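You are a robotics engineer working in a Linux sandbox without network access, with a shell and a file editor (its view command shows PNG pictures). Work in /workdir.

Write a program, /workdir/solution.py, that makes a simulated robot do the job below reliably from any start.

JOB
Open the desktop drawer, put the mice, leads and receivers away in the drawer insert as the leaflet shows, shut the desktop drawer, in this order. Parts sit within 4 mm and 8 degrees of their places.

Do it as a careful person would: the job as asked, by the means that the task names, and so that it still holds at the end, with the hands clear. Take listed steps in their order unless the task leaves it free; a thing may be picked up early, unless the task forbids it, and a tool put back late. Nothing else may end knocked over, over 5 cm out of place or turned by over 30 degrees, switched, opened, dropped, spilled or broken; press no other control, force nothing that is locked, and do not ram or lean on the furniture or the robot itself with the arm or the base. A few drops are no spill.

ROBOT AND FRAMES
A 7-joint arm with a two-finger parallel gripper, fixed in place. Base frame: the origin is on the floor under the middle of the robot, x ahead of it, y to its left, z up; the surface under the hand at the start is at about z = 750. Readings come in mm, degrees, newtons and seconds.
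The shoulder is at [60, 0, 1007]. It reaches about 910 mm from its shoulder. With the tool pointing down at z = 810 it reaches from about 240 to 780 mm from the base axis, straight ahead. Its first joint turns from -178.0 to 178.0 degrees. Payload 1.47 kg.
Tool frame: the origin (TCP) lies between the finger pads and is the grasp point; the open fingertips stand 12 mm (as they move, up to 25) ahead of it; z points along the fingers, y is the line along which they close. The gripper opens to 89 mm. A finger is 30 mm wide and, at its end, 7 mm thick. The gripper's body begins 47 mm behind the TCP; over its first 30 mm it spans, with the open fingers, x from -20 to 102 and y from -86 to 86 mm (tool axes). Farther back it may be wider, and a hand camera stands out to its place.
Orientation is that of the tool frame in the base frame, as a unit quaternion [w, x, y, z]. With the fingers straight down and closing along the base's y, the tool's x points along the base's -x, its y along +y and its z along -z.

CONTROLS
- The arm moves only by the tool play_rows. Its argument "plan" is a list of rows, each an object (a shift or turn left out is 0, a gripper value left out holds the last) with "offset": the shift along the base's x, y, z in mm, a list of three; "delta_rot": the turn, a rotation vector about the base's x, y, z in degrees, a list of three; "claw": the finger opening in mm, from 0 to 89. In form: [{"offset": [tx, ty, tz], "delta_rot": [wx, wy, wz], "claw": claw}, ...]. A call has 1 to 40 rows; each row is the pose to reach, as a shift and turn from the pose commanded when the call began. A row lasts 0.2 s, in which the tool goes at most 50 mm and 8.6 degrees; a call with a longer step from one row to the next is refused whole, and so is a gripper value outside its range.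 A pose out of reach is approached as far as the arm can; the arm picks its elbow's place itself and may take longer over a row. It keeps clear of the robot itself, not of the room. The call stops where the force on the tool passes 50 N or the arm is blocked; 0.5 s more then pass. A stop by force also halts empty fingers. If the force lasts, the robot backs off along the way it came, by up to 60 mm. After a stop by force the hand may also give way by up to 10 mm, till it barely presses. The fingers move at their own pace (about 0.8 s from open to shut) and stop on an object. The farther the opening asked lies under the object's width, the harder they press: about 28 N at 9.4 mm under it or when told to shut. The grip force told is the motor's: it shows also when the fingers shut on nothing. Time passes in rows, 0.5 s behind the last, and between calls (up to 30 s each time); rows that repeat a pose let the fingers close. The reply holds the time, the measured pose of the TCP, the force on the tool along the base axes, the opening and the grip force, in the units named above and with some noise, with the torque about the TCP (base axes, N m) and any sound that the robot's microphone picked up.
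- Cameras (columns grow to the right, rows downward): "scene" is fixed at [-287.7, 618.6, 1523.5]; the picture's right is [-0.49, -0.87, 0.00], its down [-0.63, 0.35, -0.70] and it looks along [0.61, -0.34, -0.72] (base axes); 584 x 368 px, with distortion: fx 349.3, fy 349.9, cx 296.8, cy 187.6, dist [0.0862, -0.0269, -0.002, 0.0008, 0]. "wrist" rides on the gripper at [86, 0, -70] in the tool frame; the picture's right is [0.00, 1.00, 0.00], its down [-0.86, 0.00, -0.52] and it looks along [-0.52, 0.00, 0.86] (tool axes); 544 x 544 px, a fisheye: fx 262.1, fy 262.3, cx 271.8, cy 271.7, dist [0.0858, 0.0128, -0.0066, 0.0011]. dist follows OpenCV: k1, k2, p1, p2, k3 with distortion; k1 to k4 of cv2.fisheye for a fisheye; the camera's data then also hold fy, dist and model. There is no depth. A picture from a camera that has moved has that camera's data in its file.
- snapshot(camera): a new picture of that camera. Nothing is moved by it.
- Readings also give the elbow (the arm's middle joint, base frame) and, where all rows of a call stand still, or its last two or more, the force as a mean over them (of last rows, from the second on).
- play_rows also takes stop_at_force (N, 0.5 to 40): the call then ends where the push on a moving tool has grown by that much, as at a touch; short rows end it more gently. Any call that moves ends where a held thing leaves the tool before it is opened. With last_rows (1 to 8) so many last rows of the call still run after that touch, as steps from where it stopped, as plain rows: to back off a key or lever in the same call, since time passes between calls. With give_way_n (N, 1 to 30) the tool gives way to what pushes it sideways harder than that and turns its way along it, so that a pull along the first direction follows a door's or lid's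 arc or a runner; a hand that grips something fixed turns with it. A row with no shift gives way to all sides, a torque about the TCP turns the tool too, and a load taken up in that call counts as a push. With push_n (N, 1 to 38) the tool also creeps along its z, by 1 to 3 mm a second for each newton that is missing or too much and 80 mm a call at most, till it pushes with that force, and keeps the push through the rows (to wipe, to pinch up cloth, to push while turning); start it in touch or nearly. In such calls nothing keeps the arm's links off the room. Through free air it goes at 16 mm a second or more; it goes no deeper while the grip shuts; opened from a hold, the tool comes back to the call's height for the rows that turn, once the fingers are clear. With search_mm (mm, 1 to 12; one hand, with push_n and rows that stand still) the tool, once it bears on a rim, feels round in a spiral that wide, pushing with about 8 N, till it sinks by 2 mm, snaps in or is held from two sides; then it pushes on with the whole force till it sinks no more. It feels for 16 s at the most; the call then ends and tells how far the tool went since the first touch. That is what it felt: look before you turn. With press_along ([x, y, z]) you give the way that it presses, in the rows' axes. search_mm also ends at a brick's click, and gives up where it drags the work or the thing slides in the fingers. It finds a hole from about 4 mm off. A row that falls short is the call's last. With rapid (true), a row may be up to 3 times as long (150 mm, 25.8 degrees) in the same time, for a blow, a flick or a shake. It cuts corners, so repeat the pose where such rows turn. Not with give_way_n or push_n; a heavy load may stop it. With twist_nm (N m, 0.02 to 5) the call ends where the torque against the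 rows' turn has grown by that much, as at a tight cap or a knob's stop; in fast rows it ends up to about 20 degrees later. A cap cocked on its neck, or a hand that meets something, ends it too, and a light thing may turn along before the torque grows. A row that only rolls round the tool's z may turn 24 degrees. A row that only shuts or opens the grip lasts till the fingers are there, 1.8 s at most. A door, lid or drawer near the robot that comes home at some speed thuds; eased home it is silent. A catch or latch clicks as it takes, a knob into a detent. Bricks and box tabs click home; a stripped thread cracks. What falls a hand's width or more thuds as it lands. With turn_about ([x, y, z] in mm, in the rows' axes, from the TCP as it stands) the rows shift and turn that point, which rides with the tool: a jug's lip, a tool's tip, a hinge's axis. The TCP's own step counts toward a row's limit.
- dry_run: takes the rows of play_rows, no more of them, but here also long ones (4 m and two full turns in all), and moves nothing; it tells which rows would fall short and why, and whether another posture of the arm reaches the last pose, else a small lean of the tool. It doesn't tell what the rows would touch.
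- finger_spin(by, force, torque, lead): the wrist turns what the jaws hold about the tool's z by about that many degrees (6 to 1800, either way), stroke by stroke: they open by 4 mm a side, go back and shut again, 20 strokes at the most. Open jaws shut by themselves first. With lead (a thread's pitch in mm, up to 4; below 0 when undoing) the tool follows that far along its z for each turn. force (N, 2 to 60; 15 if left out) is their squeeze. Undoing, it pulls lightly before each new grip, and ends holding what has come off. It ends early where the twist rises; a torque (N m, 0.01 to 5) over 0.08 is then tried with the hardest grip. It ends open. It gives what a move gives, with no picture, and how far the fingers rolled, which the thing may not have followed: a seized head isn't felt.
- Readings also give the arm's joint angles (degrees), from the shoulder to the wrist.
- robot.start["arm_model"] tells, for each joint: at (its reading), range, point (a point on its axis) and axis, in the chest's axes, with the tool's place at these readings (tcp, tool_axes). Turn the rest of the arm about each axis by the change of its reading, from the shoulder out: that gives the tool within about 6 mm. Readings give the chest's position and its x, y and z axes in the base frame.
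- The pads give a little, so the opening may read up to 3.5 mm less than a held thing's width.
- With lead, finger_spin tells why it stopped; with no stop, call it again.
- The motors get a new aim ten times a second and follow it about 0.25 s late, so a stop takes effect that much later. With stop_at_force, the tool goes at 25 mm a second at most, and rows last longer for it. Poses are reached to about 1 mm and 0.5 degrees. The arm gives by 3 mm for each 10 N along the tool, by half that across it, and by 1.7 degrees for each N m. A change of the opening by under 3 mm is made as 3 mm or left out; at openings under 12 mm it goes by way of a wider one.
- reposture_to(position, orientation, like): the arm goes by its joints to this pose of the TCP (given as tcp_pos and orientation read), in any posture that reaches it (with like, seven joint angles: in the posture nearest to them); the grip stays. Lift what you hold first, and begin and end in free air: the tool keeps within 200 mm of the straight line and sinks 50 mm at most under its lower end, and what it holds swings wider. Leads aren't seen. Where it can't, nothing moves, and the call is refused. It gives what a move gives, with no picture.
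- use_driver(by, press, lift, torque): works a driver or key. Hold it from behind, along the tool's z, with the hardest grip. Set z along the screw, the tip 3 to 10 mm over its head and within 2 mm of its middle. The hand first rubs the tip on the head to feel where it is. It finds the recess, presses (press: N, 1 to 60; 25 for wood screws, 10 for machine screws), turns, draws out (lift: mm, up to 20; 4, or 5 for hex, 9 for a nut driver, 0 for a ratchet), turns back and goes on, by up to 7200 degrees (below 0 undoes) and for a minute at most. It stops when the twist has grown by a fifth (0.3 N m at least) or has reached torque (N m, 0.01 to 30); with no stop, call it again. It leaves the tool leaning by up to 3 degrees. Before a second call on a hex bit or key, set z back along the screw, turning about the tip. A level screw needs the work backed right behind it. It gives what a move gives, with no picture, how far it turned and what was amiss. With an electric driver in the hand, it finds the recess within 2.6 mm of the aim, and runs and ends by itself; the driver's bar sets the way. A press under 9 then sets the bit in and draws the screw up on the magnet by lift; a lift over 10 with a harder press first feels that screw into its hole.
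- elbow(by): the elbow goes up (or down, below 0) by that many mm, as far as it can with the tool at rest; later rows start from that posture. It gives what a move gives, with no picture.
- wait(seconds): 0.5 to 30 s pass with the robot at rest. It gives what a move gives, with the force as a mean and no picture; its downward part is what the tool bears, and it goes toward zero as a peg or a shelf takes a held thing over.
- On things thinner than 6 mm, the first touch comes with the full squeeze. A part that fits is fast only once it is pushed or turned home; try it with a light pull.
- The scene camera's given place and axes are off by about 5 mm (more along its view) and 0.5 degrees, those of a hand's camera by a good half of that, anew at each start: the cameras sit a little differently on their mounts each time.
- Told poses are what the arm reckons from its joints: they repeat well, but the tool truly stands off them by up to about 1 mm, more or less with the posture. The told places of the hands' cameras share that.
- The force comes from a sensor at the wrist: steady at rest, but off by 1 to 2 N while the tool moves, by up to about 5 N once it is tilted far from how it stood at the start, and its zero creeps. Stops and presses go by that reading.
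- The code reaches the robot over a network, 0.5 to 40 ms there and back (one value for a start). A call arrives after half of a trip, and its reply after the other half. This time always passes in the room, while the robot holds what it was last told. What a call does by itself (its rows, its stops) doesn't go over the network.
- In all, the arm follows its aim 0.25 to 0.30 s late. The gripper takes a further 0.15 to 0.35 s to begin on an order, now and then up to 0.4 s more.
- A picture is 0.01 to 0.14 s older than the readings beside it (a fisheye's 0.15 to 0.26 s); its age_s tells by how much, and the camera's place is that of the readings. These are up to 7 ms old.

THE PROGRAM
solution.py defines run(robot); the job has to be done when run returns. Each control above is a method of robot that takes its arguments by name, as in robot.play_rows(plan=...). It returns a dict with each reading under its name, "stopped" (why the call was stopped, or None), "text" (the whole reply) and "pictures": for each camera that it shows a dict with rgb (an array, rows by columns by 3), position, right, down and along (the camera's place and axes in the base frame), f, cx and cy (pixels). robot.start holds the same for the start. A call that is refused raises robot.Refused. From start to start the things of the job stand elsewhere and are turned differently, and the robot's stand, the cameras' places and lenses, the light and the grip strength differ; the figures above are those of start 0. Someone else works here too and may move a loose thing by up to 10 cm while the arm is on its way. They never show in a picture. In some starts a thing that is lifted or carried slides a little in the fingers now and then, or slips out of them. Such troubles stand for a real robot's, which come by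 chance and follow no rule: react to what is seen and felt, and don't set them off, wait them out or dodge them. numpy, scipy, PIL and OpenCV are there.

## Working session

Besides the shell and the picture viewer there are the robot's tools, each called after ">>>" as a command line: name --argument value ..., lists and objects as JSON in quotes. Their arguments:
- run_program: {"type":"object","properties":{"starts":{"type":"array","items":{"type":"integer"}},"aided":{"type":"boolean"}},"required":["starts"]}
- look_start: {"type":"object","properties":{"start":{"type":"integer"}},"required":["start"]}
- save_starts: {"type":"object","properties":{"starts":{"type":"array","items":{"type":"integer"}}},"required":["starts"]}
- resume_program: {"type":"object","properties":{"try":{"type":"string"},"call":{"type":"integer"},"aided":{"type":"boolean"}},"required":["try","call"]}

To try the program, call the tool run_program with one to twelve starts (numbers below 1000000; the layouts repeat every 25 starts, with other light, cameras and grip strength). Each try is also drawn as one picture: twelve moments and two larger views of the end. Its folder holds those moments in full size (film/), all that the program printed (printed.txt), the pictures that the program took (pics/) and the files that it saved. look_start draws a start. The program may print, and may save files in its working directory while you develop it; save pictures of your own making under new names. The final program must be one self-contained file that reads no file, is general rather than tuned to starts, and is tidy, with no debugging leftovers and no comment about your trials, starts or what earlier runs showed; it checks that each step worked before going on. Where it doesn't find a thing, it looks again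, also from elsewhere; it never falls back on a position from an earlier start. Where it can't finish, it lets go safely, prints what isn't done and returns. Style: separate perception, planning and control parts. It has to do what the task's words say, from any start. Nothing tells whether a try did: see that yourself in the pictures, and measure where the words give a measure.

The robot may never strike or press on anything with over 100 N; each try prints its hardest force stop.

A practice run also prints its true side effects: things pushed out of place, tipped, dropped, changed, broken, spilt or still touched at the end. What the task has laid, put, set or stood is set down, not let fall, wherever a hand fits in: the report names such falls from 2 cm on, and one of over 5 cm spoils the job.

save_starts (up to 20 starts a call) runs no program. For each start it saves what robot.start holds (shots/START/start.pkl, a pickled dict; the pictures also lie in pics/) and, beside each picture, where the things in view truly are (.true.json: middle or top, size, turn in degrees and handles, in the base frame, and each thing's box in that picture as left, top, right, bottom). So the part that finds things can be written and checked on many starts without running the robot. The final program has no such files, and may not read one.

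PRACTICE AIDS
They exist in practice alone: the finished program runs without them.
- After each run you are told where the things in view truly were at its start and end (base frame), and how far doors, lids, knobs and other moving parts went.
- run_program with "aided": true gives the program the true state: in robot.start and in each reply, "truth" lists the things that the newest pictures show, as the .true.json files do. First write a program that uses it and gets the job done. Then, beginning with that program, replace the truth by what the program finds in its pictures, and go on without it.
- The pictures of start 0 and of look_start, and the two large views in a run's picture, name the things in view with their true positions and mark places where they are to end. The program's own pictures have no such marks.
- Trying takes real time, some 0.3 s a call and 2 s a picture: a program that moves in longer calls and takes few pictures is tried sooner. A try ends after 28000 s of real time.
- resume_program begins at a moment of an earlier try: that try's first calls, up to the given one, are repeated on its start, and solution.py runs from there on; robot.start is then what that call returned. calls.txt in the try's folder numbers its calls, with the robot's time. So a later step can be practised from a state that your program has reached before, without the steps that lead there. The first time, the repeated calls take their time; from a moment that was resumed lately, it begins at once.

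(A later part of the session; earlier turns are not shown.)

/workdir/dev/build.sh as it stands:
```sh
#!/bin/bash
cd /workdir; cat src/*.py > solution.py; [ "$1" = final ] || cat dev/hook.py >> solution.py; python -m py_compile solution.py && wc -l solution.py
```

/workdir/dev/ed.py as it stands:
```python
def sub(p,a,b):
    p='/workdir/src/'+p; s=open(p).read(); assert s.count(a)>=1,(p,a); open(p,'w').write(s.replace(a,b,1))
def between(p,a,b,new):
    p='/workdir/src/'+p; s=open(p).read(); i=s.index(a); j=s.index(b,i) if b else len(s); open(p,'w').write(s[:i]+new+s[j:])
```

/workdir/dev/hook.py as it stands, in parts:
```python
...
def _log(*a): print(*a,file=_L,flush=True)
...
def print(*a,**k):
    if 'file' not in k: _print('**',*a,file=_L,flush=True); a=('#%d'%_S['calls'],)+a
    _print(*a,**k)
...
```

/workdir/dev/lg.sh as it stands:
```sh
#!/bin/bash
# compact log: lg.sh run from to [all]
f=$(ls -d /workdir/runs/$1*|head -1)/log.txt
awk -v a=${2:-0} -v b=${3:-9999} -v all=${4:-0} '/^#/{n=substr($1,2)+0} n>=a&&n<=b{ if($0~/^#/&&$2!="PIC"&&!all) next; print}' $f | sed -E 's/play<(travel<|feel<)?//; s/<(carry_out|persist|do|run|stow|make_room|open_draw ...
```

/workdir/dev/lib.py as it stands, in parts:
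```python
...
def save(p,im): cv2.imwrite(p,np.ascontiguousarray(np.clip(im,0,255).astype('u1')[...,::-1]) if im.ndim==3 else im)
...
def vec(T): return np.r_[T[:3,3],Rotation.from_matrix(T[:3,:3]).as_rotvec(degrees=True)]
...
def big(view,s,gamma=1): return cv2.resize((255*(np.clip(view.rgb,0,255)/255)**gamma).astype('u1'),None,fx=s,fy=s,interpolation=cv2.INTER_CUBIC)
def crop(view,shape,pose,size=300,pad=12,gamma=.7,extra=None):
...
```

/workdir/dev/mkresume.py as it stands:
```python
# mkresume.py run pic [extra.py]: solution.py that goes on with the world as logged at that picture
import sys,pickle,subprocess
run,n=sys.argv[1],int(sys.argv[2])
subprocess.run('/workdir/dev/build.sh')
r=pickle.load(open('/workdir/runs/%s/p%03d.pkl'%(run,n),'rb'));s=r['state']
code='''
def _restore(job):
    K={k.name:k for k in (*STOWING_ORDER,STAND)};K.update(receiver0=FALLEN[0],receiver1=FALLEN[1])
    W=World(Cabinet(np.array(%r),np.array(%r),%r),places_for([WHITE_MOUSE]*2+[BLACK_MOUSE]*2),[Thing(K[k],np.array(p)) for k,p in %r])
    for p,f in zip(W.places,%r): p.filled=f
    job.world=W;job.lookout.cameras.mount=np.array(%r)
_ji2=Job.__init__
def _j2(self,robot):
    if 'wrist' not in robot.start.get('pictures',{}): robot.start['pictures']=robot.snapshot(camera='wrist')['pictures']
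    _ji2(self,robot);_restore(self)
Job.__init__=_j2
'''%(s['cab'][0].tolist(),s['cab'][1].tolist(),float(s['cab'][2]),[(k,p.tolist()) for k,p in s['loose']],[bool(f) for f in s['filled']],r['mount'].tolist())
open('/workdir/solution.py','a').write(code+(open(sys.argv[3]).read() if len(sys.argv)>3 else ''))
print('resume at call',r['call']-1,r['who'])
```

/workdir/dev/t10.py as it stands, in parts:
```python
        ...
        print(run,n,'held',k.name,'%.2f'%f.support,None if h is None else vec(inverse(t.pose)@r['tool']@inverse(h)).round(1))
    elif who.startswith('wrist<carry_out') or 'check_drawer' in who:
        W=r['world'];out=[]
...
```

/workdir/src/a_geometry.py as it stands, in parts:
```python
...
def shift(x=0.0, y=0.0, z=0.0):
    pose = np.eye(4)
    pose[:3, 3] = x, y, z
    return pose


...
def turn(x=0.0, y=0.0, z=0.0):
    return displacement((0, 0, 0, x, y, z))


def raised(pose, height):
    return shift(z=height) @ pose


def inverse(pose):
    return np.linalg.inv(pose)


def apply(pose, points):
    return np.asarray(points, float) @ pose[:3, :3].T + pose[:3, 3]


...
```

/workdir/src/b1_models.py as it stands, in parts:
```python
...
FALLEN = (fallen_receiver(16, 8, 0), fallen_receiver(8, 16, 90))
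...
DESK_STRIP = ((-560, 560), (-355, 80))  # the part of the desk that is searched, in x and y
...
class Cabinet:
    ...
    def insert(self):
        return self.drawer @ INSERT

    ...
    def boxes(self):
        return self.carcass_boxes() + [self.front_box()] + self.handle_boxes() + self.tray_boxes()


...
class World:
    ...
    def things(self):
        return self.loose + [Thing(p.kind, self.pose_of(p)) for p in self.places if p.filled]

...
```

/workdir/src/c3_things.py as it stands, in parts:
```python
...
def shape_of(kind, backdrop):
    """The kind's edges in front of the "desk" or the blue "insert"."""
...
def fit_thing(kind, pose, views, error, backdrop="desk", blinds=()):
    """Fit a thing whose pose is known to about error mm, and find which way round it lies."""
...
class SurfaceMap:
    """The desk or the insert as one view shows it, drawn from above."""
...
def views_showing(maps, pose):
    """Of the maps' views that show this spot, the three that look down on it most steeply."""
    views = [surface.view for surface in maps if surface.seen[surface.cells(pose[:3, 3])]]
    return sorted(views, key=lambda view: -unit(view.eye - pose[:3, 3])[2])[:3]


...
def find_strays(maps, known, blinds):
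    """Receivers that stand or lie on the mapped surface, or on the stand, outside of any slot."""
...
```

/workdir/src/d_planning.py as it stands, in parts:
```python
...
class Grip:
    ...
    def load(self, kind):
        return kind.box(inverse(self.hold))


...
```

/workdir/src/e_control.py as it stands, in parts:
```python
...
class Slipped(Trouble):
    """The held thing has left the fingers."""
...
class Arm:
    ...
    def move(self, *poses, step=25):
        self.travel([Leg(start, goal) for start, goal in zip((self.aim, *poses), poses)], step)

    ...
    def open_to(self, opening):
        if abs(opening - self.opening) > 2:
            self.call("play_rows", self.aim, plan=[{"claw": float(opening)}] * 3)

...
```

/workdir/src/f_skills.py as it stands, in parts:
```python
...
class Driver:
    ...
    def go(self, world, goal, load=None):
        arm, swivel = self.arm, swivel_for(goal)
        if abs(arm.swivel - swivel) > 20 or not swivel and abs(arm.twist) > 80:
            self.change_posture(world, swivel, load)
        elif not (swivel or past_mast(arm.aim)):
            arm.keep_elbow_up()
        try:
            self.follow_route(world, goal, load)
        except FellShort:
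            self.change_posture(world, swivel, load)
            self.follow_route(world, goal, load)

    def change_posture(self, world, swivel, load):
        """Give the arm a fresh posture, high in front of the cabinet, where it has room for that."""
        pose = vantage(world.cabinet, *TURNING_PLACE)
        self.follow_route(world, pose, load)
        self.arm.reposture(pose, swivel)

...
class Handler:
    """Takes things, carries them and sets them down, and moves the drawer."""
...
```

```bash
cd /workdir; for f in runs/*/log.txt; do awk -v f=$f '/== TRANSFER/{k=$3" "$4} /left the tool/{print f, k, $1, $3, $4, $5,$6,$7,$8}' $f; done | sed 's/runs.//; s/.log.txt//; s/play<//; s/<carry_out//g' | cut -c1-130; for f in runs/02*/log.txt runs/016*/log.txt runs/019_start22/log.txt; do echo $f $(grep -c TRANSFER $f) $(grep fit_held $f | awk '{gsub(/[][]/," "); for(i=1;i<=NF;i++) if($i=="change"){ if ($(i+3)>2.5||$(i+3)<-2.5) printf "%s:%s ", $2,$(i+3)}}'); done
```

```text
012_start0 black mouse #94 travel<go<put_into<stow 24 [735.2 -28.8 883.3] w
014_start16 black mouse #20 travel<go<put_on_desk<make_room 28 [429. 313.9 811.9] e[
014_start16 black mouse #128 travel<go<put_into<stow 20 [433.9 174.5 892.3] e[
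014_start2 white mouse #57 travel<go<put_on_desk<make_room 21 [391.1 159.8 801. ]
016_start2 white mouse #46 travel<go<put_on_desk 20 [473.1 258.8 827. ]
016_start2 lead [ #88 travel<go<put_on_desk 26 [ 516.5 -304.9 826.9]
016_start2 receiver stand #403 feel<creep<put_on_desk 7 [462.2 22.4 797.6] e[
019_start22 black mouse #41 feel<creep<take 4 [507.5 -16.6 799.4] e[
021_start103 white mouse #101 travel<follow_route<change_posture<go<put_into 18 [529.3 384.4 874.3] e[
021_start103 black mouse #212 travel<follow_route<go<put_into 19 [525.4 -76.6 845.4] e[-0.5
runs/021_start100/log.txt 10 lead:-3.1
runs/021_start101/log.txt 12
runs/021_start103/log.txt 14 black:-4.5
runs/021_start9/log.txt 12
runs/016_start19/log.txt 14 lead:-3.1
runs/016_start2/log.txt 18
runs/016_start7/log.txt 12
runs/016_start9/log.txt 0
runs/019_start22/log.txt 12 white:-3.8 black:-3. lead:-3.7
```

```bash
cd /workdir/dev; cat > /tmp/e.py <<'E'
import sys; sys.path.insert(0,'/workdir/dev')
from ed import *
sub('f_skills.py','''        if abs(arm.swivel - swivel) > 20 or not swivel and abs(arm.twist) > 80:
            self.change_posture(world, swivel, load)
''','''        fit = arm.swivel > 0.7 * swivel if swivel else abs(arm.swivel) < 20 and abs(arm.twist) < 80
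        if not (fit or load):
            self.change_posture(world, swivel, load)
''')
E
python /tmp/e.py; cat ../src/c3_things.py; cat ../src/c1_vision.py
```

```text
# ---- The things

FLAT = np.array([1, 1, 0, 0, 0, 2])  # the freedom of a thing that lies flat on a known surface
END_FOR_END = turn(z=180)


@functools.lru_cache(maxsize=None)
def shape_of(kind, backdrop):
    """The kind's edges in front of the "desk" or the blue "insert"."""
    lines, small = [], kind in (RECEIVER, *FALLEN)
    if small and (backdrop == "desk" or kind in FALLEN):  # only the top stands out
        (width, length), height = np.ptp(kind.body[:, :2], axis=0) - 0.6, kind.body[:, 2].max() - 0.3
        return Shape([(rounded_rectangle(0, 0, width, length, 1) + (0, 0, height), LIGHT_LEFT)], step=1.5)
    if kind in MICE:
        lines = with_mirror_image(MOUSE_WELL, DARK_LEFT) + sum(map(dark_line, MOUSE_SEAMS), [])
    if kind is BLACK_MOUSE:
        lines += with_mirror_image(MOUSE_WHEEL, LIGHT_LEFT)
    if kind is LEAD:
        lines = [(LEAD_BAND, BLUE_LEFT)] + with_mirror_image(LEAD_PLUG_SIDE, LIGHT_LEFT)
        lines += [(apply(END_FOR_END, corners), contrast) for corners, contrast in lines]
    on_desk = DARK_BLUISH_LEFT if kind is STAND else MUCH_DARKER_LEFT
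    outline = LIGHT_LEFT if kind.light else on_desk if backdrop == "desk" else GREY_LEFT
    return Shape(lines, [(kind.body, outline)], step=1.5 if small else 3)


def grey_at(view, pose, points):
    return view.colours(view.project(apply(pose, points))).mean(-1)


def blueness(colours):
    return (colours[..., 2] - colours[..., 0]) / (colours.mean(-1) + 15)


def heading_evidence(kind, pose, view):
    """Above 0 where the thing's wheel or silver plug is at the end that the pose says."""
    def stands_out(candidate, line, half_width):
        points = np.linspace(*line, 7)[:, None] + grid(np.linspace(-half_width, half_width, 13), [0], [0])
        profile = grey_at(view, candidate, points).mean(0)
        return np.abs(profile - np.linspace(profile[0], profile[-1], len(profile))).max() + 3

    def mark(candidate):
        if kind in MICE:
            return stands_out(candidate, np.multiply(MOUSE_WHEEL, (0, 1, 1)), 9)
        if kind in FALLEN:
            return stands_out(candidate, [(0, y, 0.8 * kind.size[2]) for y in (-16, -21)], 12)
        return grey_at(view, candidate, np.array(LEAD_PLUG)[:, None] + grid((-1.5, 0, 1.5), [0], [0])).max(1).mean()

    ends = apply(pose, grid([0], (-25, 25), [kind.size[2]]))
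    if kind in (RECEIVER, STAND) or not view.sees(ends).all():
        return 0.0
    return float(np.log((mark(pose) + 1) / (mark(pose @ END_FOR_END) + 1)))


def fit_thing(kind, pose, views, error, backdrop="desk", blinds=()):
    """Fit a thing whose pose is known to about error mm, and find which way round it lies."""
    def fit_from(start):
        return fit_shape(shape_of(kind, backdrop), start, views, FLAT * error, reach, blinds)

    pixel = min(np.linalg.norm(view.eye - pose[:3, 3]) / view.focal[0] for view in views)
    reach = int(np.clip(2 * error / pixel, 4, 24))
    fit = fit_from(pose)
    if error > 4 and 0.15 < fit.support < 0.8:
        others = [fit_from(pose @ displacement(sign * error * np.array(step))) for sign in (1, -1)
                  for step in ((1, 0, 0, 0, 0, 0), (0, 1, 0, 0, 0, 0), (0, 0, 0, 0, 0, 1.5))]
        fit = max([fit] + others, key=lambda entry: entry.support)
    if sum(heading_evidence(kind, fit.pose, view) for view in views) < -0.1:
        fit = fit_from(fit.pose @ END_FOR_END)
    return fit


class SurfaceMap:
    """The desk or the insert as one view shows it, drawn from above."""

    STEP = 2.5
    LEVEL = 14.0  # what is this high over the surface is drawn in its true place

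    def __init__(self, view, frame, ranges, backdrop, blinds):
        self.view, self.frame, self.backdrop = view, frame, backdrop
        self.origin = np.array(ranges)[:, 0]
        axes = [np.arange(low, high, self.STEP) for low, high in ranges]
        points = apply(frame, grid(*axes, [self.LEVEL])).reshape(*map(len, axes), 3)
        self.seen = view.sees(points, blinds) & (unit(view.eye - points)[..., 2] > 0.55)
        colours = view.colours(view.project(points)).clip(0, 255)
        colours[~self.seen] = np.median(colours[self.seen], axis=0) if self.seen.any() else 128
        if backdrop == "desk":
            ground = cv2.medianBlur(colours.astype(np.uint8), 81).astype(np.float32)
            tone = colours[..., :2].mean(-1) / (ground[..., :2].mean(-1) + 1)
            self.light = np.clip((tone - 1) / 0.35, 0, 1)
            self.dark = np.clip((0.85 - ndimage.grey_opening(tone, 7)) / 0.5, 0, 1)
        else:
            blue = blueness(colours) > np.median(blueness(colours))
            ground = np.median(colours[blue], axis=0) if blue.any() else np.ones(3)
            foreign = np.clip(3 * (0.85 - blueness(colours) / max(blueness(ground), 0.1)), 0, 1)
            bright = colours[..., 0] > 1.2 * ground[2]
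            self.light, self.dark = foreign * bright, foreign * ~bright

    def cells(self, points):
        cells = (apply(inverse(self.frame), points)[..., :2] - self.origin) / self.STEP
        return tuple(np.moveaxis(np.clip(cells.round(), 0, np.subtract(self.seen.shape, 1)), -1, 0)
                     .astype(int))

    def shows_bare(self, points):
        cells = self.cells(points)
        return self.seen[cells] & (np.maximum(self.light, self.dark)[cells] < 0.5)

    def sighted(self, pose, height):
        """Where a thing is whose patch is drawn at the pose, but is at this height over the surface."""
        ray = self.view.eye - apply(pose, (0, 0, self.LEVEL))
        return shift(*ray[:2] * (height - self.LEVEL) / ray[2]) @ pose

    def patches(self, width, length, light, least):
        """Poses at which a patch of this size stands out from what is around it, best first."""
        seen = self.seen.astype(np.float32)
        strength = ((self.light if light else self.dark) * seen).astype(np.float32)
        side = np.arange(-26, 27) * self.STEP
        spots, yaws, scores = grid(side, side, [0]), np.arange(0, 180, 15), []
        for yaw in yaws:
            x, y, _ = np.abs(apply(turn(z=-yaw), spots)).T
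            beyond = np.maximum(x - width / 2, y - length / 2).reshape(len(side), -1)
            means = []
            for part in (beyond < -2, (beyond > 4) & (beyond < 12)):
                kernel = (part / part.sum()).astype(np.float32)
                share, total = (cv2.filter2D(m, -1, kernel, borderType=cv2.BORDER_CONSTANT)
                                for m in (seen, strength))
                means.append(total / np.maximum(share, 0.8 if not means else 0.3))
            scores.append(means[0] - means[1])
        best = np.max(scores, axis=0)
        peaks = np.argwhere((best == ndimage.maximum_filter(best, 13)) & (best > least))
        return [self.frame @ shift(*(self.origin + peak * self.STEP))
                @ turn(z=yaws[np.argmax([score[tuple(peak)] for score in scores])])
                for peak in sorted(peaks, key=lambda peak: -best[tuple(peak)])[:6]]


def has_marks(kind, pose, views):
    """Whether a lead shows its blue band and a mouse its wheel, in any of the views."""
    if kind in MICE:
        return max(heading_evidence(kind, pose, view) for view in views) > 0.5
    if kind is LEAD:
        def band(view):
            colours = view.colours(view.project(apply(pose, grid((-6, 0, 6), (-30, 0, 30), [16]))))
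            blue = blueness(colours.reshape(3, 3, 3).mean(0))
            return blue[1] - max(blue[0], blue[2])
        return max(map(band, views)) > 0.15
    return True


def overlap(first, second):
    """Whether two things would take up the same room."""
    return first.box.distance(second.middle) < 3 or second.box.distance(first.middle) < 3


def views_showing(maps, pose):
    """Of the maps' views that show this spot, the three that look down on it most steeply."""
    views = [surface.view for surface in maps if surface.seen[surface.cells(pose[:3, 3])]]
    return sorted(views, key=lambda view: -unit(view.eye - pose[:3, 3])[2])[:3]


def best_first(found):
    """The things of (score, thing) pairs by falling score, leaving out any that overlap a better one."""
    things = []
    for _, thing in sorted(found, key=lambda entry: -entry[0]):
        if not any(overlap(thing, other) for other in things):
            things.append(thing)
    return things


def find_things(maps, blinds):
    """All mice, leads and stands that lie flat on the mapped surface, the clearest first."""
    found = []
    for kind, width in ((WHITE_MOUSE, 54), (BLACK_MOUSE, 54), (LEAD, 22), (STAND, 40)):
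        settled = []
        for surface in maps:
            for pose in surface.patches(width, kind.size[1] - 4, kind.light, 0.25):
                views = views_showing(maps, pose)
                if not views or any(gap(pose, done)[0] < 25 for done in settled):
                    continue
                fit = fit_thing(kind, pose, views, 6, surface.backdrop, blinds)
                if fit.support > 0.42 and fit.seen > 0.4 and has_marks(kind, fit.pose, views):
                    found.append((fit.support - 0.2 * (kind is STAND), Thing(kind, fit.pose)))
                    settled += [fit.pose] * (fit.support > 0.65)
    return best_first(found)


def find_strays(maps, known, blinds):
    """Receivers that stand or lie on the mapped surface, or on the stand, outside of any slot."""
    found = []
    for surface in maps:
        for pose in surface.patches(14, 18, True, 0.2):
            views = views_showing(maps, pose)
            under = {thing.kind for thing in known if thing.box.distance(apply(pose, (0, 0, 14))) < 4}
            if not views or under - {STAND}:
                continue
            for kind, floor in itertools.product((RECEIVER, *FALLEN), {0, STAND.size[2] * bool(under)}):
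                start = raised(surface.sighted(pose, floor + kind.size[2]), floor)
                fit = fit_thing(kind, start @ turn(z=90 * (kind is RECEIVER)), views, 5, "desk", blinds)
                thing = Thing(kind, fit.pose)
                if fit.support > 0.55 and not any(overlap(thing, other) for other in known):
                    found.append((fit.support, thing))
    return best_first(found)


def receivers_in(stand, maps):
    """The receivers that stand in the slots of the stand."""
    found = []
    for slot in (stand.pose @ slot for slot in STAND_SLOTS):
        views = views_showing(maps, slot)
        fit = views and fit_thing(RECEIVER, slot, views, 2)
        if fit and fit.support > 0.65 and gap(fit.pose, slot)[0] < 3.5:
            found.append(Thing(RECEIVER, slot))
    return found


def insert_shape():
    width, length = INSERT_SIZE
    holes = [rounded_rectangle(*pocket[:2, 3], *size) for pockets, size in
             ((MOUSE_POCKETS, (61, 105, 20)), (LEAD_POCKETS, (30.4, 86, 7))) for pocket in pockets]
    shape = Shape([(hole, DARK_LEFT) for hole in holes], step=2.5)
    shape.lines += [Edges.line(rounded_rectangle(*slot[:2, 3], 12.8, 5.2, 0.2), DARK_LEFT, 1.2)
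                    for slot in RECEIVER_SLOTS]
    return shape


def fit_insert(pose, views, error, blinds):
    return fit_shape(insert_shape(), pose, views, (error, error, 0, 0, 0, error / 6), 4 + 3 * error, blinds)


def fit_held(kind, tool, hold, view):
    """The tool's pose in the frame of the thing that it holds, which may have slid from hold."""
    across = np.abs(hold[:3, 1])
    freedom = np.r_[np.array([0.7, 0.7, 2]) - 0.4 * across, 0.5 + across]
    expected, shape = tool @ inverse(hold), shape_of(kind, "insert")
    lengthwise = (0,) if kind is RECEIVER else (0, -7, 7, -14, 14, -21, 21)
    fits = [(fit_shape(shape, shift(z=-slide) @ expected @ shift(y=y), [view], freedom * (1 + abs(y) / 7), 8),
             0.05 * bool(y) + 0.01 * bool(slide)) for y in lengthwise for slide in (0, 5)]
    best, _ = max(fits, key=lambda entry: entry[0].support - entry[1])
    return inverse(best.pose) @ tool if best.support > 0.35 else hold


# ======================================================================================
# Perception: pictures, and fitting a shape's edges to them
# ======================================================================================


def told_camera_pose(picture):
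    axes = np.stack([picture["right"], picture["down"], picture["along"]], axis=1)
    pose = shift(*picture["position"])
    pose[:3, :3] = Rotation.from_matrix(axes).as_matrix()
    return pose


def sharpened(picture):
    """The picture with soft edges made about as steep as those of a sharp camera."""
    rgb = np.asarray(picture["rgb"], np.float32)
    grey = cv2.blur(rgb.mean(-1), (1, 3))
    slope, rise = np.abs(grey[:, 4:-2] - grey[:, 2:-4]) / 2, np.abs(grey[:, 6:] - grey[:, :-6])
    edges = (rise >= np.percentile(rise, 98)) & (slope == ndimage.maximum_filter1d(slope, 7, axis=1))
    steepness = max(np.median(slope[edges] / np.maximum(rise[edges], 1)), 0.1)
    amount = np.clip((0.42 / steepness) ** 2 - 1, 0, 1.5)
    return dict(picture, rgb=rgb + amount * (rgb - cv2.GaussianBlur(rgb, (0, 0), 1.5)))


class View:
    """A picture, the pose of its camera, and the boxes that block its sight."""

    def __init__(self, picture, pose, blinds=()):
        self.picture = picture
        self.rgb = np.asarray(picture["rgb"], np.float32)
        self.pose = pose
        self.eye = pose[:3, 3]
        self.to_camera = inverse(pose)
        self.blinds = list(blinds)
        self.fisheye = picture.get("model") == "fisheye"
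        self.centre = np.array([picture["cx"], picture["cy"]])
        self.focal = np.array([picture["f"], picture.get("fy", picture["f"])])

    def project(self, points):
        x, y, z = np.moveaxis(apply(self.to_camera, points), -1, 0)
        k = self.picture.get("dist", (0,) * 5)
        if self.fisheye:
            radius = np.hypot(x, y) + 1e-9
            angle = np.arctan2(radius, z)
            scale = angle * np.polyval([k[3], k[2], k[1], k[0], 1], angle ** 2) / radius
            plane = x * scale, y * scale
        else:
            x, y = (np.clip(c / np.maximum(z, 1), -1.5, 1.5) for c in (x, y))
            r2 = x * x + y * y
            scale = np.polyval([k[4], k[1], k[0], 1], r2)
            plane = (x * scale + 2 * k[2] * x * y + k[3] * (r2 + 2 * x * x),
                     y * scale + 2 * k[3] * x * y + k[2] * (r2 + 2 * y * y))
        return np.stack(plane, -1) * self.focal + self.centre

    def colours(self, pixels):
        """The picture's colour at each of a set of pixel positions."""
        flat = np.asarray(pixels, np.float32).reshape(-1, 2)
        rows = np.resize(flat, (len(flat) // 1024 + 1, 1024, 2))
        values = cv2.remap(self.rgb, rows, None, cv2.INTER_CUBIC, borderMode=cv2.BORDER_REPLICATE)
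        return values.reshape(-1, 3)[:len(flat)].reshape(*np.shape(pixels)[:-1], 3)

    def sees(self, points, blinds=()):
        pixels = self.project(points)
        height, width = self.rgb.shape[:2]
        seen = ((pixels > 3) & (pixels < (width - 4, height - 4))).all(-1)
        if self.fisheye:
            seen &= np.linalg.norm(pixels - self.centre, axis=-1) < 0.57 * width
        for box in (*self.blinds, *blinds):
            seen &= ~box.hides(self.eye, points)
        return seen


@dataclass
class Fit:
    pose: np.ndarray
    support: float  # share of the visible edge points that lie on an edge of the picture
    seen: float     # share of the shape's edge points that are visible


def edge_candidates(view, pixels, normals, contrast, reach):
    """Offsets along each normal at which the picture has an edge, and each edge's weight."""
    steps = np.arange(-reach - 1, reach + 1.1, 0.5)
    line = pixels[:, None] + normals[:, None] * steps[:, None]
    aside = normals[:, None, ::-1] * (1, -1)
    profile = sum(view.colours(line + k * aside) for k in (-1, 0, 1)) / 3
    slope = profile[:, 2:] - profile[:, :-2]
    strength = (slope * contrast[:, None]).sum(-1)
    before, middle, after = strength[:, :-2], strength[:, 1:-1], strength[:, 2:]
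    peak = (middle > before) & (middle >= after) & (middle > 0)
    fine = 0.25 * (before - after) / np.minimum(before - 2 * middle + after, -1e-6)
    relative = middle / (profile[:, 2:-2].mean(-1) + 30)
    return steps[2:-2] + fine * peak, peak * np.minimum(relative / 0.06, 3) ** 2


def observe(edges, pose, view, reach, blinds):
    """For each visible edge point: how it moves in the picture with the pose, and its candidates."""
    seen = view.sees(apply(pose, edges.points), blinds)
    points, contrast = edges.points[seen], edges.contrast[seen]
    pixels = view.project(apply(pose, points))
    tangents = unit(view.project(apply(pose, points + 0.1 * edges.tangents[seen])) - pixels)
    normals = tangents[:, ::-1] * (-1, 1)
    moved = [view.project(apply(pose @ displacement(step), points)) for step in np.eye(6) * 0.01]
    rates = np.stack([((m - pixels) * normals).sum(1) / 0.01 for m in moved], 1)
    return rates, *edge_candidates(view, pixels, normals, contrast, reach), seen


def fit_shape(shape, pose, views, freedom, reach=12, blinds=()):
    """Move a shape so that its edges lie on those in the views.

    freedom holds the expected errors of the pose along and about the shape's own axes (0 holds
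    one fixed); reach is how far, in pixels, an edge may lie from where the pose puts it.
    """
    freedom = np.array(freedom, float)
    change, support, seen = np.zeros(6), np.zeros(1), np.zeros(1)
    for span in (reach, max(reach // 2, 3), 3):
        now = pose @ displacement(change * freedom)
        parts = [observe(shape.edges(apply(inverse(now), view.eye)), now, view, span, blinds)
                 for view in views]
        rates, offsets, weights, seen = (np.concatenate(part) for part in zip(*parts))
        if len(rates) < 8:
            return Fit(pose, 0.0, 0.0)
        rates, step = rates * freedom, np.zeros(6)
        for spread in np.geomspace(span * 0.6, 0.7, 8):
            likely = weights * np.exp(-0.5 * ((offsets - (rates @ step)[:, None]) / spread) ** 2)
            total = likely.sum(1)
            target = (likely * offsets).sum(1) / (total + 1e-9)
            support = total / (total + 0.5)
            weighted = rates.T * support / spread ** 2
            step = np.linalg.solve(weighted @ rates + np.eye(6), weighted @ target - change)
        change += step
    return Fit(pose @ displacement(change * freedom), float(support.mean()), float(seen.mean()))
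```

```bash
cd /workdir; dev/lg.sh 021_start100 0 999 | grep -B2 "TRANSFER receiver" | cut -c1-120;  dev/lg.sh 021_start101 0 999 | grep -B2 "TRANSFER receiver" | cut -c1-120; cat > dev/drop.py <<'E'

_DROPS=DROPLIST
_pi=Handler.put_into
def _drop(self,world,transfer,hold):
    kind=transfer.thing.kind
    if _DROPS and kind.name==_DROPS[0][0]:
        _,x,y,z,yaw=_DROPS.pop(0)
        goal=world.cabinet.pose@shift(x,y,z)@turn(z=yaw)@inverse(world.cabinet.pose@shift(*apply(inverse(world.cabinet.pose),transfer.goal[:3,3])))@transfer.goal@hold
        self.driver.go(world,raised(goal,30),transfer.grip.load(kind)); self.arm.move(goal)
        self.arm.open_to(kind.size[0]+20)
        _log('DROPPED at',x,y,z)
        raise Slipped('practice drop')
    return _pi(self,world,transfer,hold)
Handler.put_into=_drop
E
cat > dev/mkdrop.sh <<'E'
#!/bin/bash
# mkdrop.sh run pic "[('receiver',x,y,z,yaw),...]"
sed "s/DROPLIST/$3/" /workdir/dev/drop.py > /tmp/drop.py; python /workdir/dev/mkresume.py $1 $2 /tmp/drop.py
E
chmod +x dev/mkdrop.sh
```

```text
#186 PIC 38 wrist_next
 fit lead 0.79 seen 1.00 change [0.3 -0.9 -0.5] err [0.8 -0.5 0. 0. 0. -0.6]
== TRANSFER receiver [-196.4 -295.9 -172.1] -> [-198. -119.8 180. ] place az-90 lean0 cost 3.7
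--
#211 PIC 41 wrist_next
 fit receiver 0.90 seen 1.00 change [-0.4 1.3 -0.4] err [0.4 0.6 0.5 0. 0. -1.4]
== TRANSFER receiver [-239.4 -302.2 -171.8] -> [198. -120.3 180. ] place az-90 lean0 cost 3.7
#220 PIC 42 wrist_next
 fit lead 0.71 seen 1.00 change [0.1 0.2 0.3] err [-0.3 -1. 0. 0. 0. 0.5]
== TRANSFER receiver [-184. -313.9 -176.2] -> [198. -119.9 180. ] place az-90 lean0 cost 3.7
--
#237 PIC 45 wrist_next
 fit receiver 0.93 seen 1.00 change [-0. 0. 0.] err [0.1 -0.3 0.5 0. 0. 0.1]
== TRANSFER receiver [-227.8 -317.1 -176.7] -> [-198. -120.5 180. ] place az-90 lean0 cost 3.7
```

```bash
cd /workdir; dev/mkdrop.sh 021_start100 38 "[('receiver',-100,-260,70,0)]"; grep -n -A1 "^18[4-6] " runs/021_start100/calls.txt | head
```

```text
2068 solution.py
resume at call 185 wrist<carry_out<carry_out<stow_next<do<run
184:184 345.8 s play_rows
185:185 347.5 s play_rows
186:186 347.5 s snapshot
187-187 349.2 s play_rows
```

>>> resume_program --try "021_start100" --call 185 --aided true

```text
start 100: the program ran to its end; ended at 791 s after 217 calls; force stops 0; side effects: none; picture: runs/022_start100/film.png
truly, at the start (base frame, mm): desktop drawer middle [532.0, 490.0, 780.0], slid to 0.0 (shut 0.0, open 165.0); white travel mouse middle [81.0, 520.0, 766.0], turned 22.0 degrees; white travel mouse middle [355.0, 370.0, 766.0], turned -63.0 degrees; black travel mouse middle [445.0, 56.0, 766.0], turned 71.0 degrees; black travel mouse middle [740.0, -31.0, 766.0], turned -115.0 degrees; tied lead middle [285.0, 272.0, 758.0], turned 62.0 degrees; white receiver middle [109.0, 405.0, 775.0], turned -37.0 degrees; tied lead middle [505.0, 330.0, 758.0], turned -158.0 degrees; white receiver middle [144.0, 378.0, 775.0], turned -37.0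 degrees; receiver stand middle [126.0, 392.0, 760.0], turned -37.0 degrees
truly, at the end (base frame, mm): desktop drawer middle [532.0, 490.0, 780.0], slid to -0.0 (shut 0.0, open 165.0); leaflet middle [575.0, 533.0, 971.0], turned -45.0 degrees; receiver stand middle [126.0, 391.0, 760.0], turned -36.0 degrees
truly, parts that move: desktop drawer slides from 0 (shut) to 165 (open) mm: 0 at the start, 0 to 165 on the way, -0 at the end
#34 Looking again, as practice drop.
#113 Looking again, as the receiver can't be taken out of the drawer's way.
#119 Looking again, as the receiver can't be taken out of the drawer's way.
#130 Looking again, as the receiver can't be taken out of the drawer's way.
#139 Looking again, as the receiver can't be taken out of the drawer's way.
#216 Everything is put away and the drawer is shut.
calls 216 pics 40 cpu 57 wall 409
```

```bash
cd /workdir; cat > dev/ls.sh <<'E'
#!/bin/bash
# short log without routine fits
/workdir/dev/lg.sh $1 ${2:-0} ${3:-9999} ${4:-0} | grep -v "PIC\|fit_insert\|fit white\|fit black\|fit lead\|receivers_in" | sed -E 's/ g [0-9.]+ F / F /; s/ j \[.*\] / /' | cut -c1-150
E
chmod +x dev/ls.sh; dev/ls.sh 022_start100 30 180
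```

```text
DROPPED at -100 -260 70
** Looking again, as practice drop.
 fit receiver 0.26 seen 1.00 change [-5.1 -6. 5.8] err [104.8 110.6 28.5 0. 0. -76.3]
 fit receiver 0.22 seen 1.00 change [-0.2 -2. 5.3] err [163.9 -285.9 28.5 0. 0. -76.8]
 find_things ['lead[586. 274.]', 'white mouse[348. 483.]', 'lead[313. 547.]', 'white mouse[405. 427.]', 'black mouse[525. 304.]', 'black mouse[468. 36
 find_things ['receiver stand[126. 392.]']
 find_strays ['receiver0[720. 315. 750.]', 'receiver0[239. 357. 750.]', 'receiver0[690. 285. 750.]', 'receiver[568. 153. 750.]', 'receiver0[558. 156. 
== TRANSFER receiver [-239.9 -301.9 -172.1] -> [198. -120.4 180. ] place az-90 lean0 cost 3.7
 fit receiver stand 0.88 seen 1.00 change [-0.7 -0.1 0.2] err [-0.5 -0.4 -0. 0. 0. 0. ]
 fit receiver 0.94 seen 1.00 change [-0.3 -0.3 -0.3] err [-0.1 -0.2 0.5 0. 0. -0.3]
 fit_held receiver change [-0. 0.2 0.5 0.2 -0. -0.1] prior err [0.9 0.7 -1.2 0. 0. -0.3] post err [0.9 0.5 -0.7 0. 0. -0.4]
 feel_in receiver True probes 1 at [0.6 0.3 -0.3]
 fit receiver 0.84 seen 1.00 change [0.2 0.9 -0.7] err [0.9 1.1 0.5 0. 0. -0.8]
 find_things []
 find_things ['receiver stand[125. 392.]']
 find_strays ['receiver0[239. 357. 750.]', 'receiver0[690. 286. 750.]', 'receiver[640. 225. 750.]', 'receiver0[721. 317. 750.]', 'receiver[694. 278. 7
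== TRANSFER receiver0 [-114. -243.8 82.5] -> [-120. -275. -90.] desk az90 lean0 cost 2.7
 fit receiver stand 0.79 seen 1.00 change [0.4 -2.1 0.1] err [-1.2 0.6 0. 0. 0. -0.2]
 fit receiver0 0.94 seen 1.00 change [-0.1 -0.2 -0.3] 
 find_things []
 find_things ['receiver stand[126. 392.]']
 find_strays ['receiver[640. 225. 750.]', 'receiver0[213. 339. 750.]', 'receiver0[636. 234. 750.]', 'receiver1[88. 356. 750.]', 'receiver[89. 372. 750
** Looking again, as the receiver can't be taken out of the drawer's way.
 find_things []
 find_things ['receiver stand[126. 392.]']
 find_strays ['receiver[640. 225. 750.]', 'receiver0[213. 339. 750.]', 'receiver0[636. 233. 750.]', 'receiver1[86. 358. 750.]', 'receiver[97. 364. 750
** Looking again, as the receiver can't be taken out of the drawer's way.
 find_things []
 find_things ['receiver stand[125. 392.]']
 find_strays ['receiver[639. 225. 750.]', 'receiver0[717. 313. 750.]', 'receiver0[690. 286. 750.]', 'receiver0[213. 339. 750.]', 'receiver0[637. 235. 
** Looking again, as the receiver can't be taken out of the drawer's way.
 find_things []
 find_things ['receiver stand[126. 392.]']
 find_strays ['receiver[639. 225. 750.]', 'receiver0[722. 318. 750.]', 'receiver0[213. 339. 750.]', 'receiver0[690. 285. 750.]', 'receiver0[635. 234. 
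** Looking again, as the receiver can't be taken out of the drawer's way.
 find_things []
 find_things ['receiver stand[125. 392.]']
 find_strays ['receiver0[213. 339. 750.]', 'receiver0[692. 286. 750.]', 'receiver1[641. 230. 750.]', 'receiver0[722. 316. 750.]', 'receiver[694. 277. 
 fit receiver 0.23 seen 1.00 change [-6.2 -2.8 -12.8] err [-153.1 -78.3 28.5 0. 0. 77.2]
 fit receiver 0.82 seen 1.00 change [-1.2 -0.6 -0.8] err [-0.4 0.5 0.5 0. 0. -0.8]
== TRANSFER receiver0 [-119.5 -274.5 -89.3] -> [-119.5 -274.5 -68.8] desk az-89 lean52 cost 14.5
 fit receiver stand 0.71 seen 1.00 change [0.3 -2.5 0.1] err [-0.8 1.4 0. 0. 0. -0.3]
 fit receiver0 0.93 seen 1.00 change [0.4 0.8 -0.9] 
```

```bash
cd /workdir/dev; ./lg.sh 022_start100 30 110 | grep "PIC\|TRANSF" | cut -c1-90; cat > t15.py <<'E'
from rec import *
def survey_views(run,pics): 
    rs=[load(run,n) for n in pics]; return rs,rs[-1]['world']
def show(run,pics,backdrop='desk'):
    rs,W=survey_views(run,pics); cab=W.cabinet; boxes=cab.boxes()
    maps=[SurfaceMap(r['view'],cab.pose,DESK_STRIP,'desk',boxes) for r in rs]
    known=[t for t in W.things() if t.kind not in FALLEN]
    out=[]
    for t in find_strays(maps,known,boxes):
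        v=views_showing(maps,t.pose); f=fit_thing(t.kind,t.pose,v,1,'desk',boxes)
        print(t.kind.size,vec(inverse(cab.pose)@t.pose)[[0,1,2,5]].round(),'%.2f %.2f'%(f.support,f.seen),len(v))
        out.append(crop(v[0],shape_of(t.kind,'desk'),t.pose,160,pad=16))
    return out,rs
if __name__=='__main__':
    out,rs=show(sys.argv[1],list(map(int,sys.argv[2:])))
    out=(out+[out[0]*0]*10)[:10]
    save('/tmp/o.png',np.vstack([np.hstack(out),np.hstack([cv2.resize(big(r['view'],1),(533,533)) for r in rs[:3]]+[np.zeros((533,1,3),'u1')])]))
E
python t15.py 022_start100 7 8 9
```

```text
#39 PIC 6 views_from<check_drawer<survey<survey
#42 PIC 7 views_from<check_drawer<survey<survey
#45 PIC 8 views_from<survey<survey
#47 PIC 9 views_from<survey<survey
#50 PIC 10 views_from<survey<survey
== TRANSFER receiver [-239.9 -301.9 -172.1] -> [198. -120.4 180. ] place az-90 lean0 cost 
#55 PIC 11 look_at<reach_for_next
#64 PIC 12 put_into_next
#69 PIC 13 wrist_next
#80 PIC 14 views_from<survey<survey
#82 PIC 15 views_from<survey<survey
#84 PIC 16 views_from<survey<survey
== TRANSFER receiver0 [-114. -243.8 82.5] -> [-120. -275. -90.] desk az90 lean0 cost 2.7
#89 PIC 17 look_at<reach_for
#106 PIC 18 views_from<survey<survey
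#110 PIC 19 views_from<survey<surveyTraceback (most recent call last):
  File "/workdir/dev/t15.py", line 15, in <module>
    out,rs=show(sys.argv[1],list(map(int,sys.argv[2:])))
           ~~~~^^^^^^^^^^^^^^^^^^^^^^^^^^^^^^^^^^^^^^^^^
  File "/workdir/dev/t15.py", line 10, in show
    v=views_showing(maps,t.pose); f=fit_thing(t.kind,t.pose,v,1,'desk',boxes)
                                    ~~~~~~~~~^^^^^^^^^^^^^^^^^^^^^^^^^^^^^^^^
  File "/workdir/src/c3_things.py", line 61, in fit_thing
    pixel = min(np.linalg.norm(view.eye - pose[:3, 3]) / view.focal[0] for view in views)
ValueError: min() iterable argument is empty
```

```bash
cd /workdir/dev; sed -i 's/v=views_showing(maps,t.pose); f=/v=views_showing(maps,t.pose) or [m.view for m in maps]; f=/' t15.py; python t15.py 022_start100 8 9 10
```

```text
(16, 45.0, 8) [256.  67.   0.   1.] 0.94 0.11 3
(16, 45.0, 8) [-113. -244.    0.   82.] 0.93 1.00 3
(16, 45.0, 8) [ 256.   25.    0. -178.] 0.91 0.20 3
(16, 8, 33) [ 263. -155.    0.   86.] 0.85 0.66 1
(16, 45.0, 8) [ 254. -160.    0.  165.] 0.83 0.08 3
(16, 8, 33) [264.  18.   0.  93.] 0.68 0.83 1
(16, 8, 33) [264.  52.   0.  91.] 0.64 0.59 1
(16, 8, 33) [-242. -295.   20. -177.] 0.63 1.00 2
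(16, 8, 33) [-230. -295.   20.  180.] 0.60 1.00 2
```

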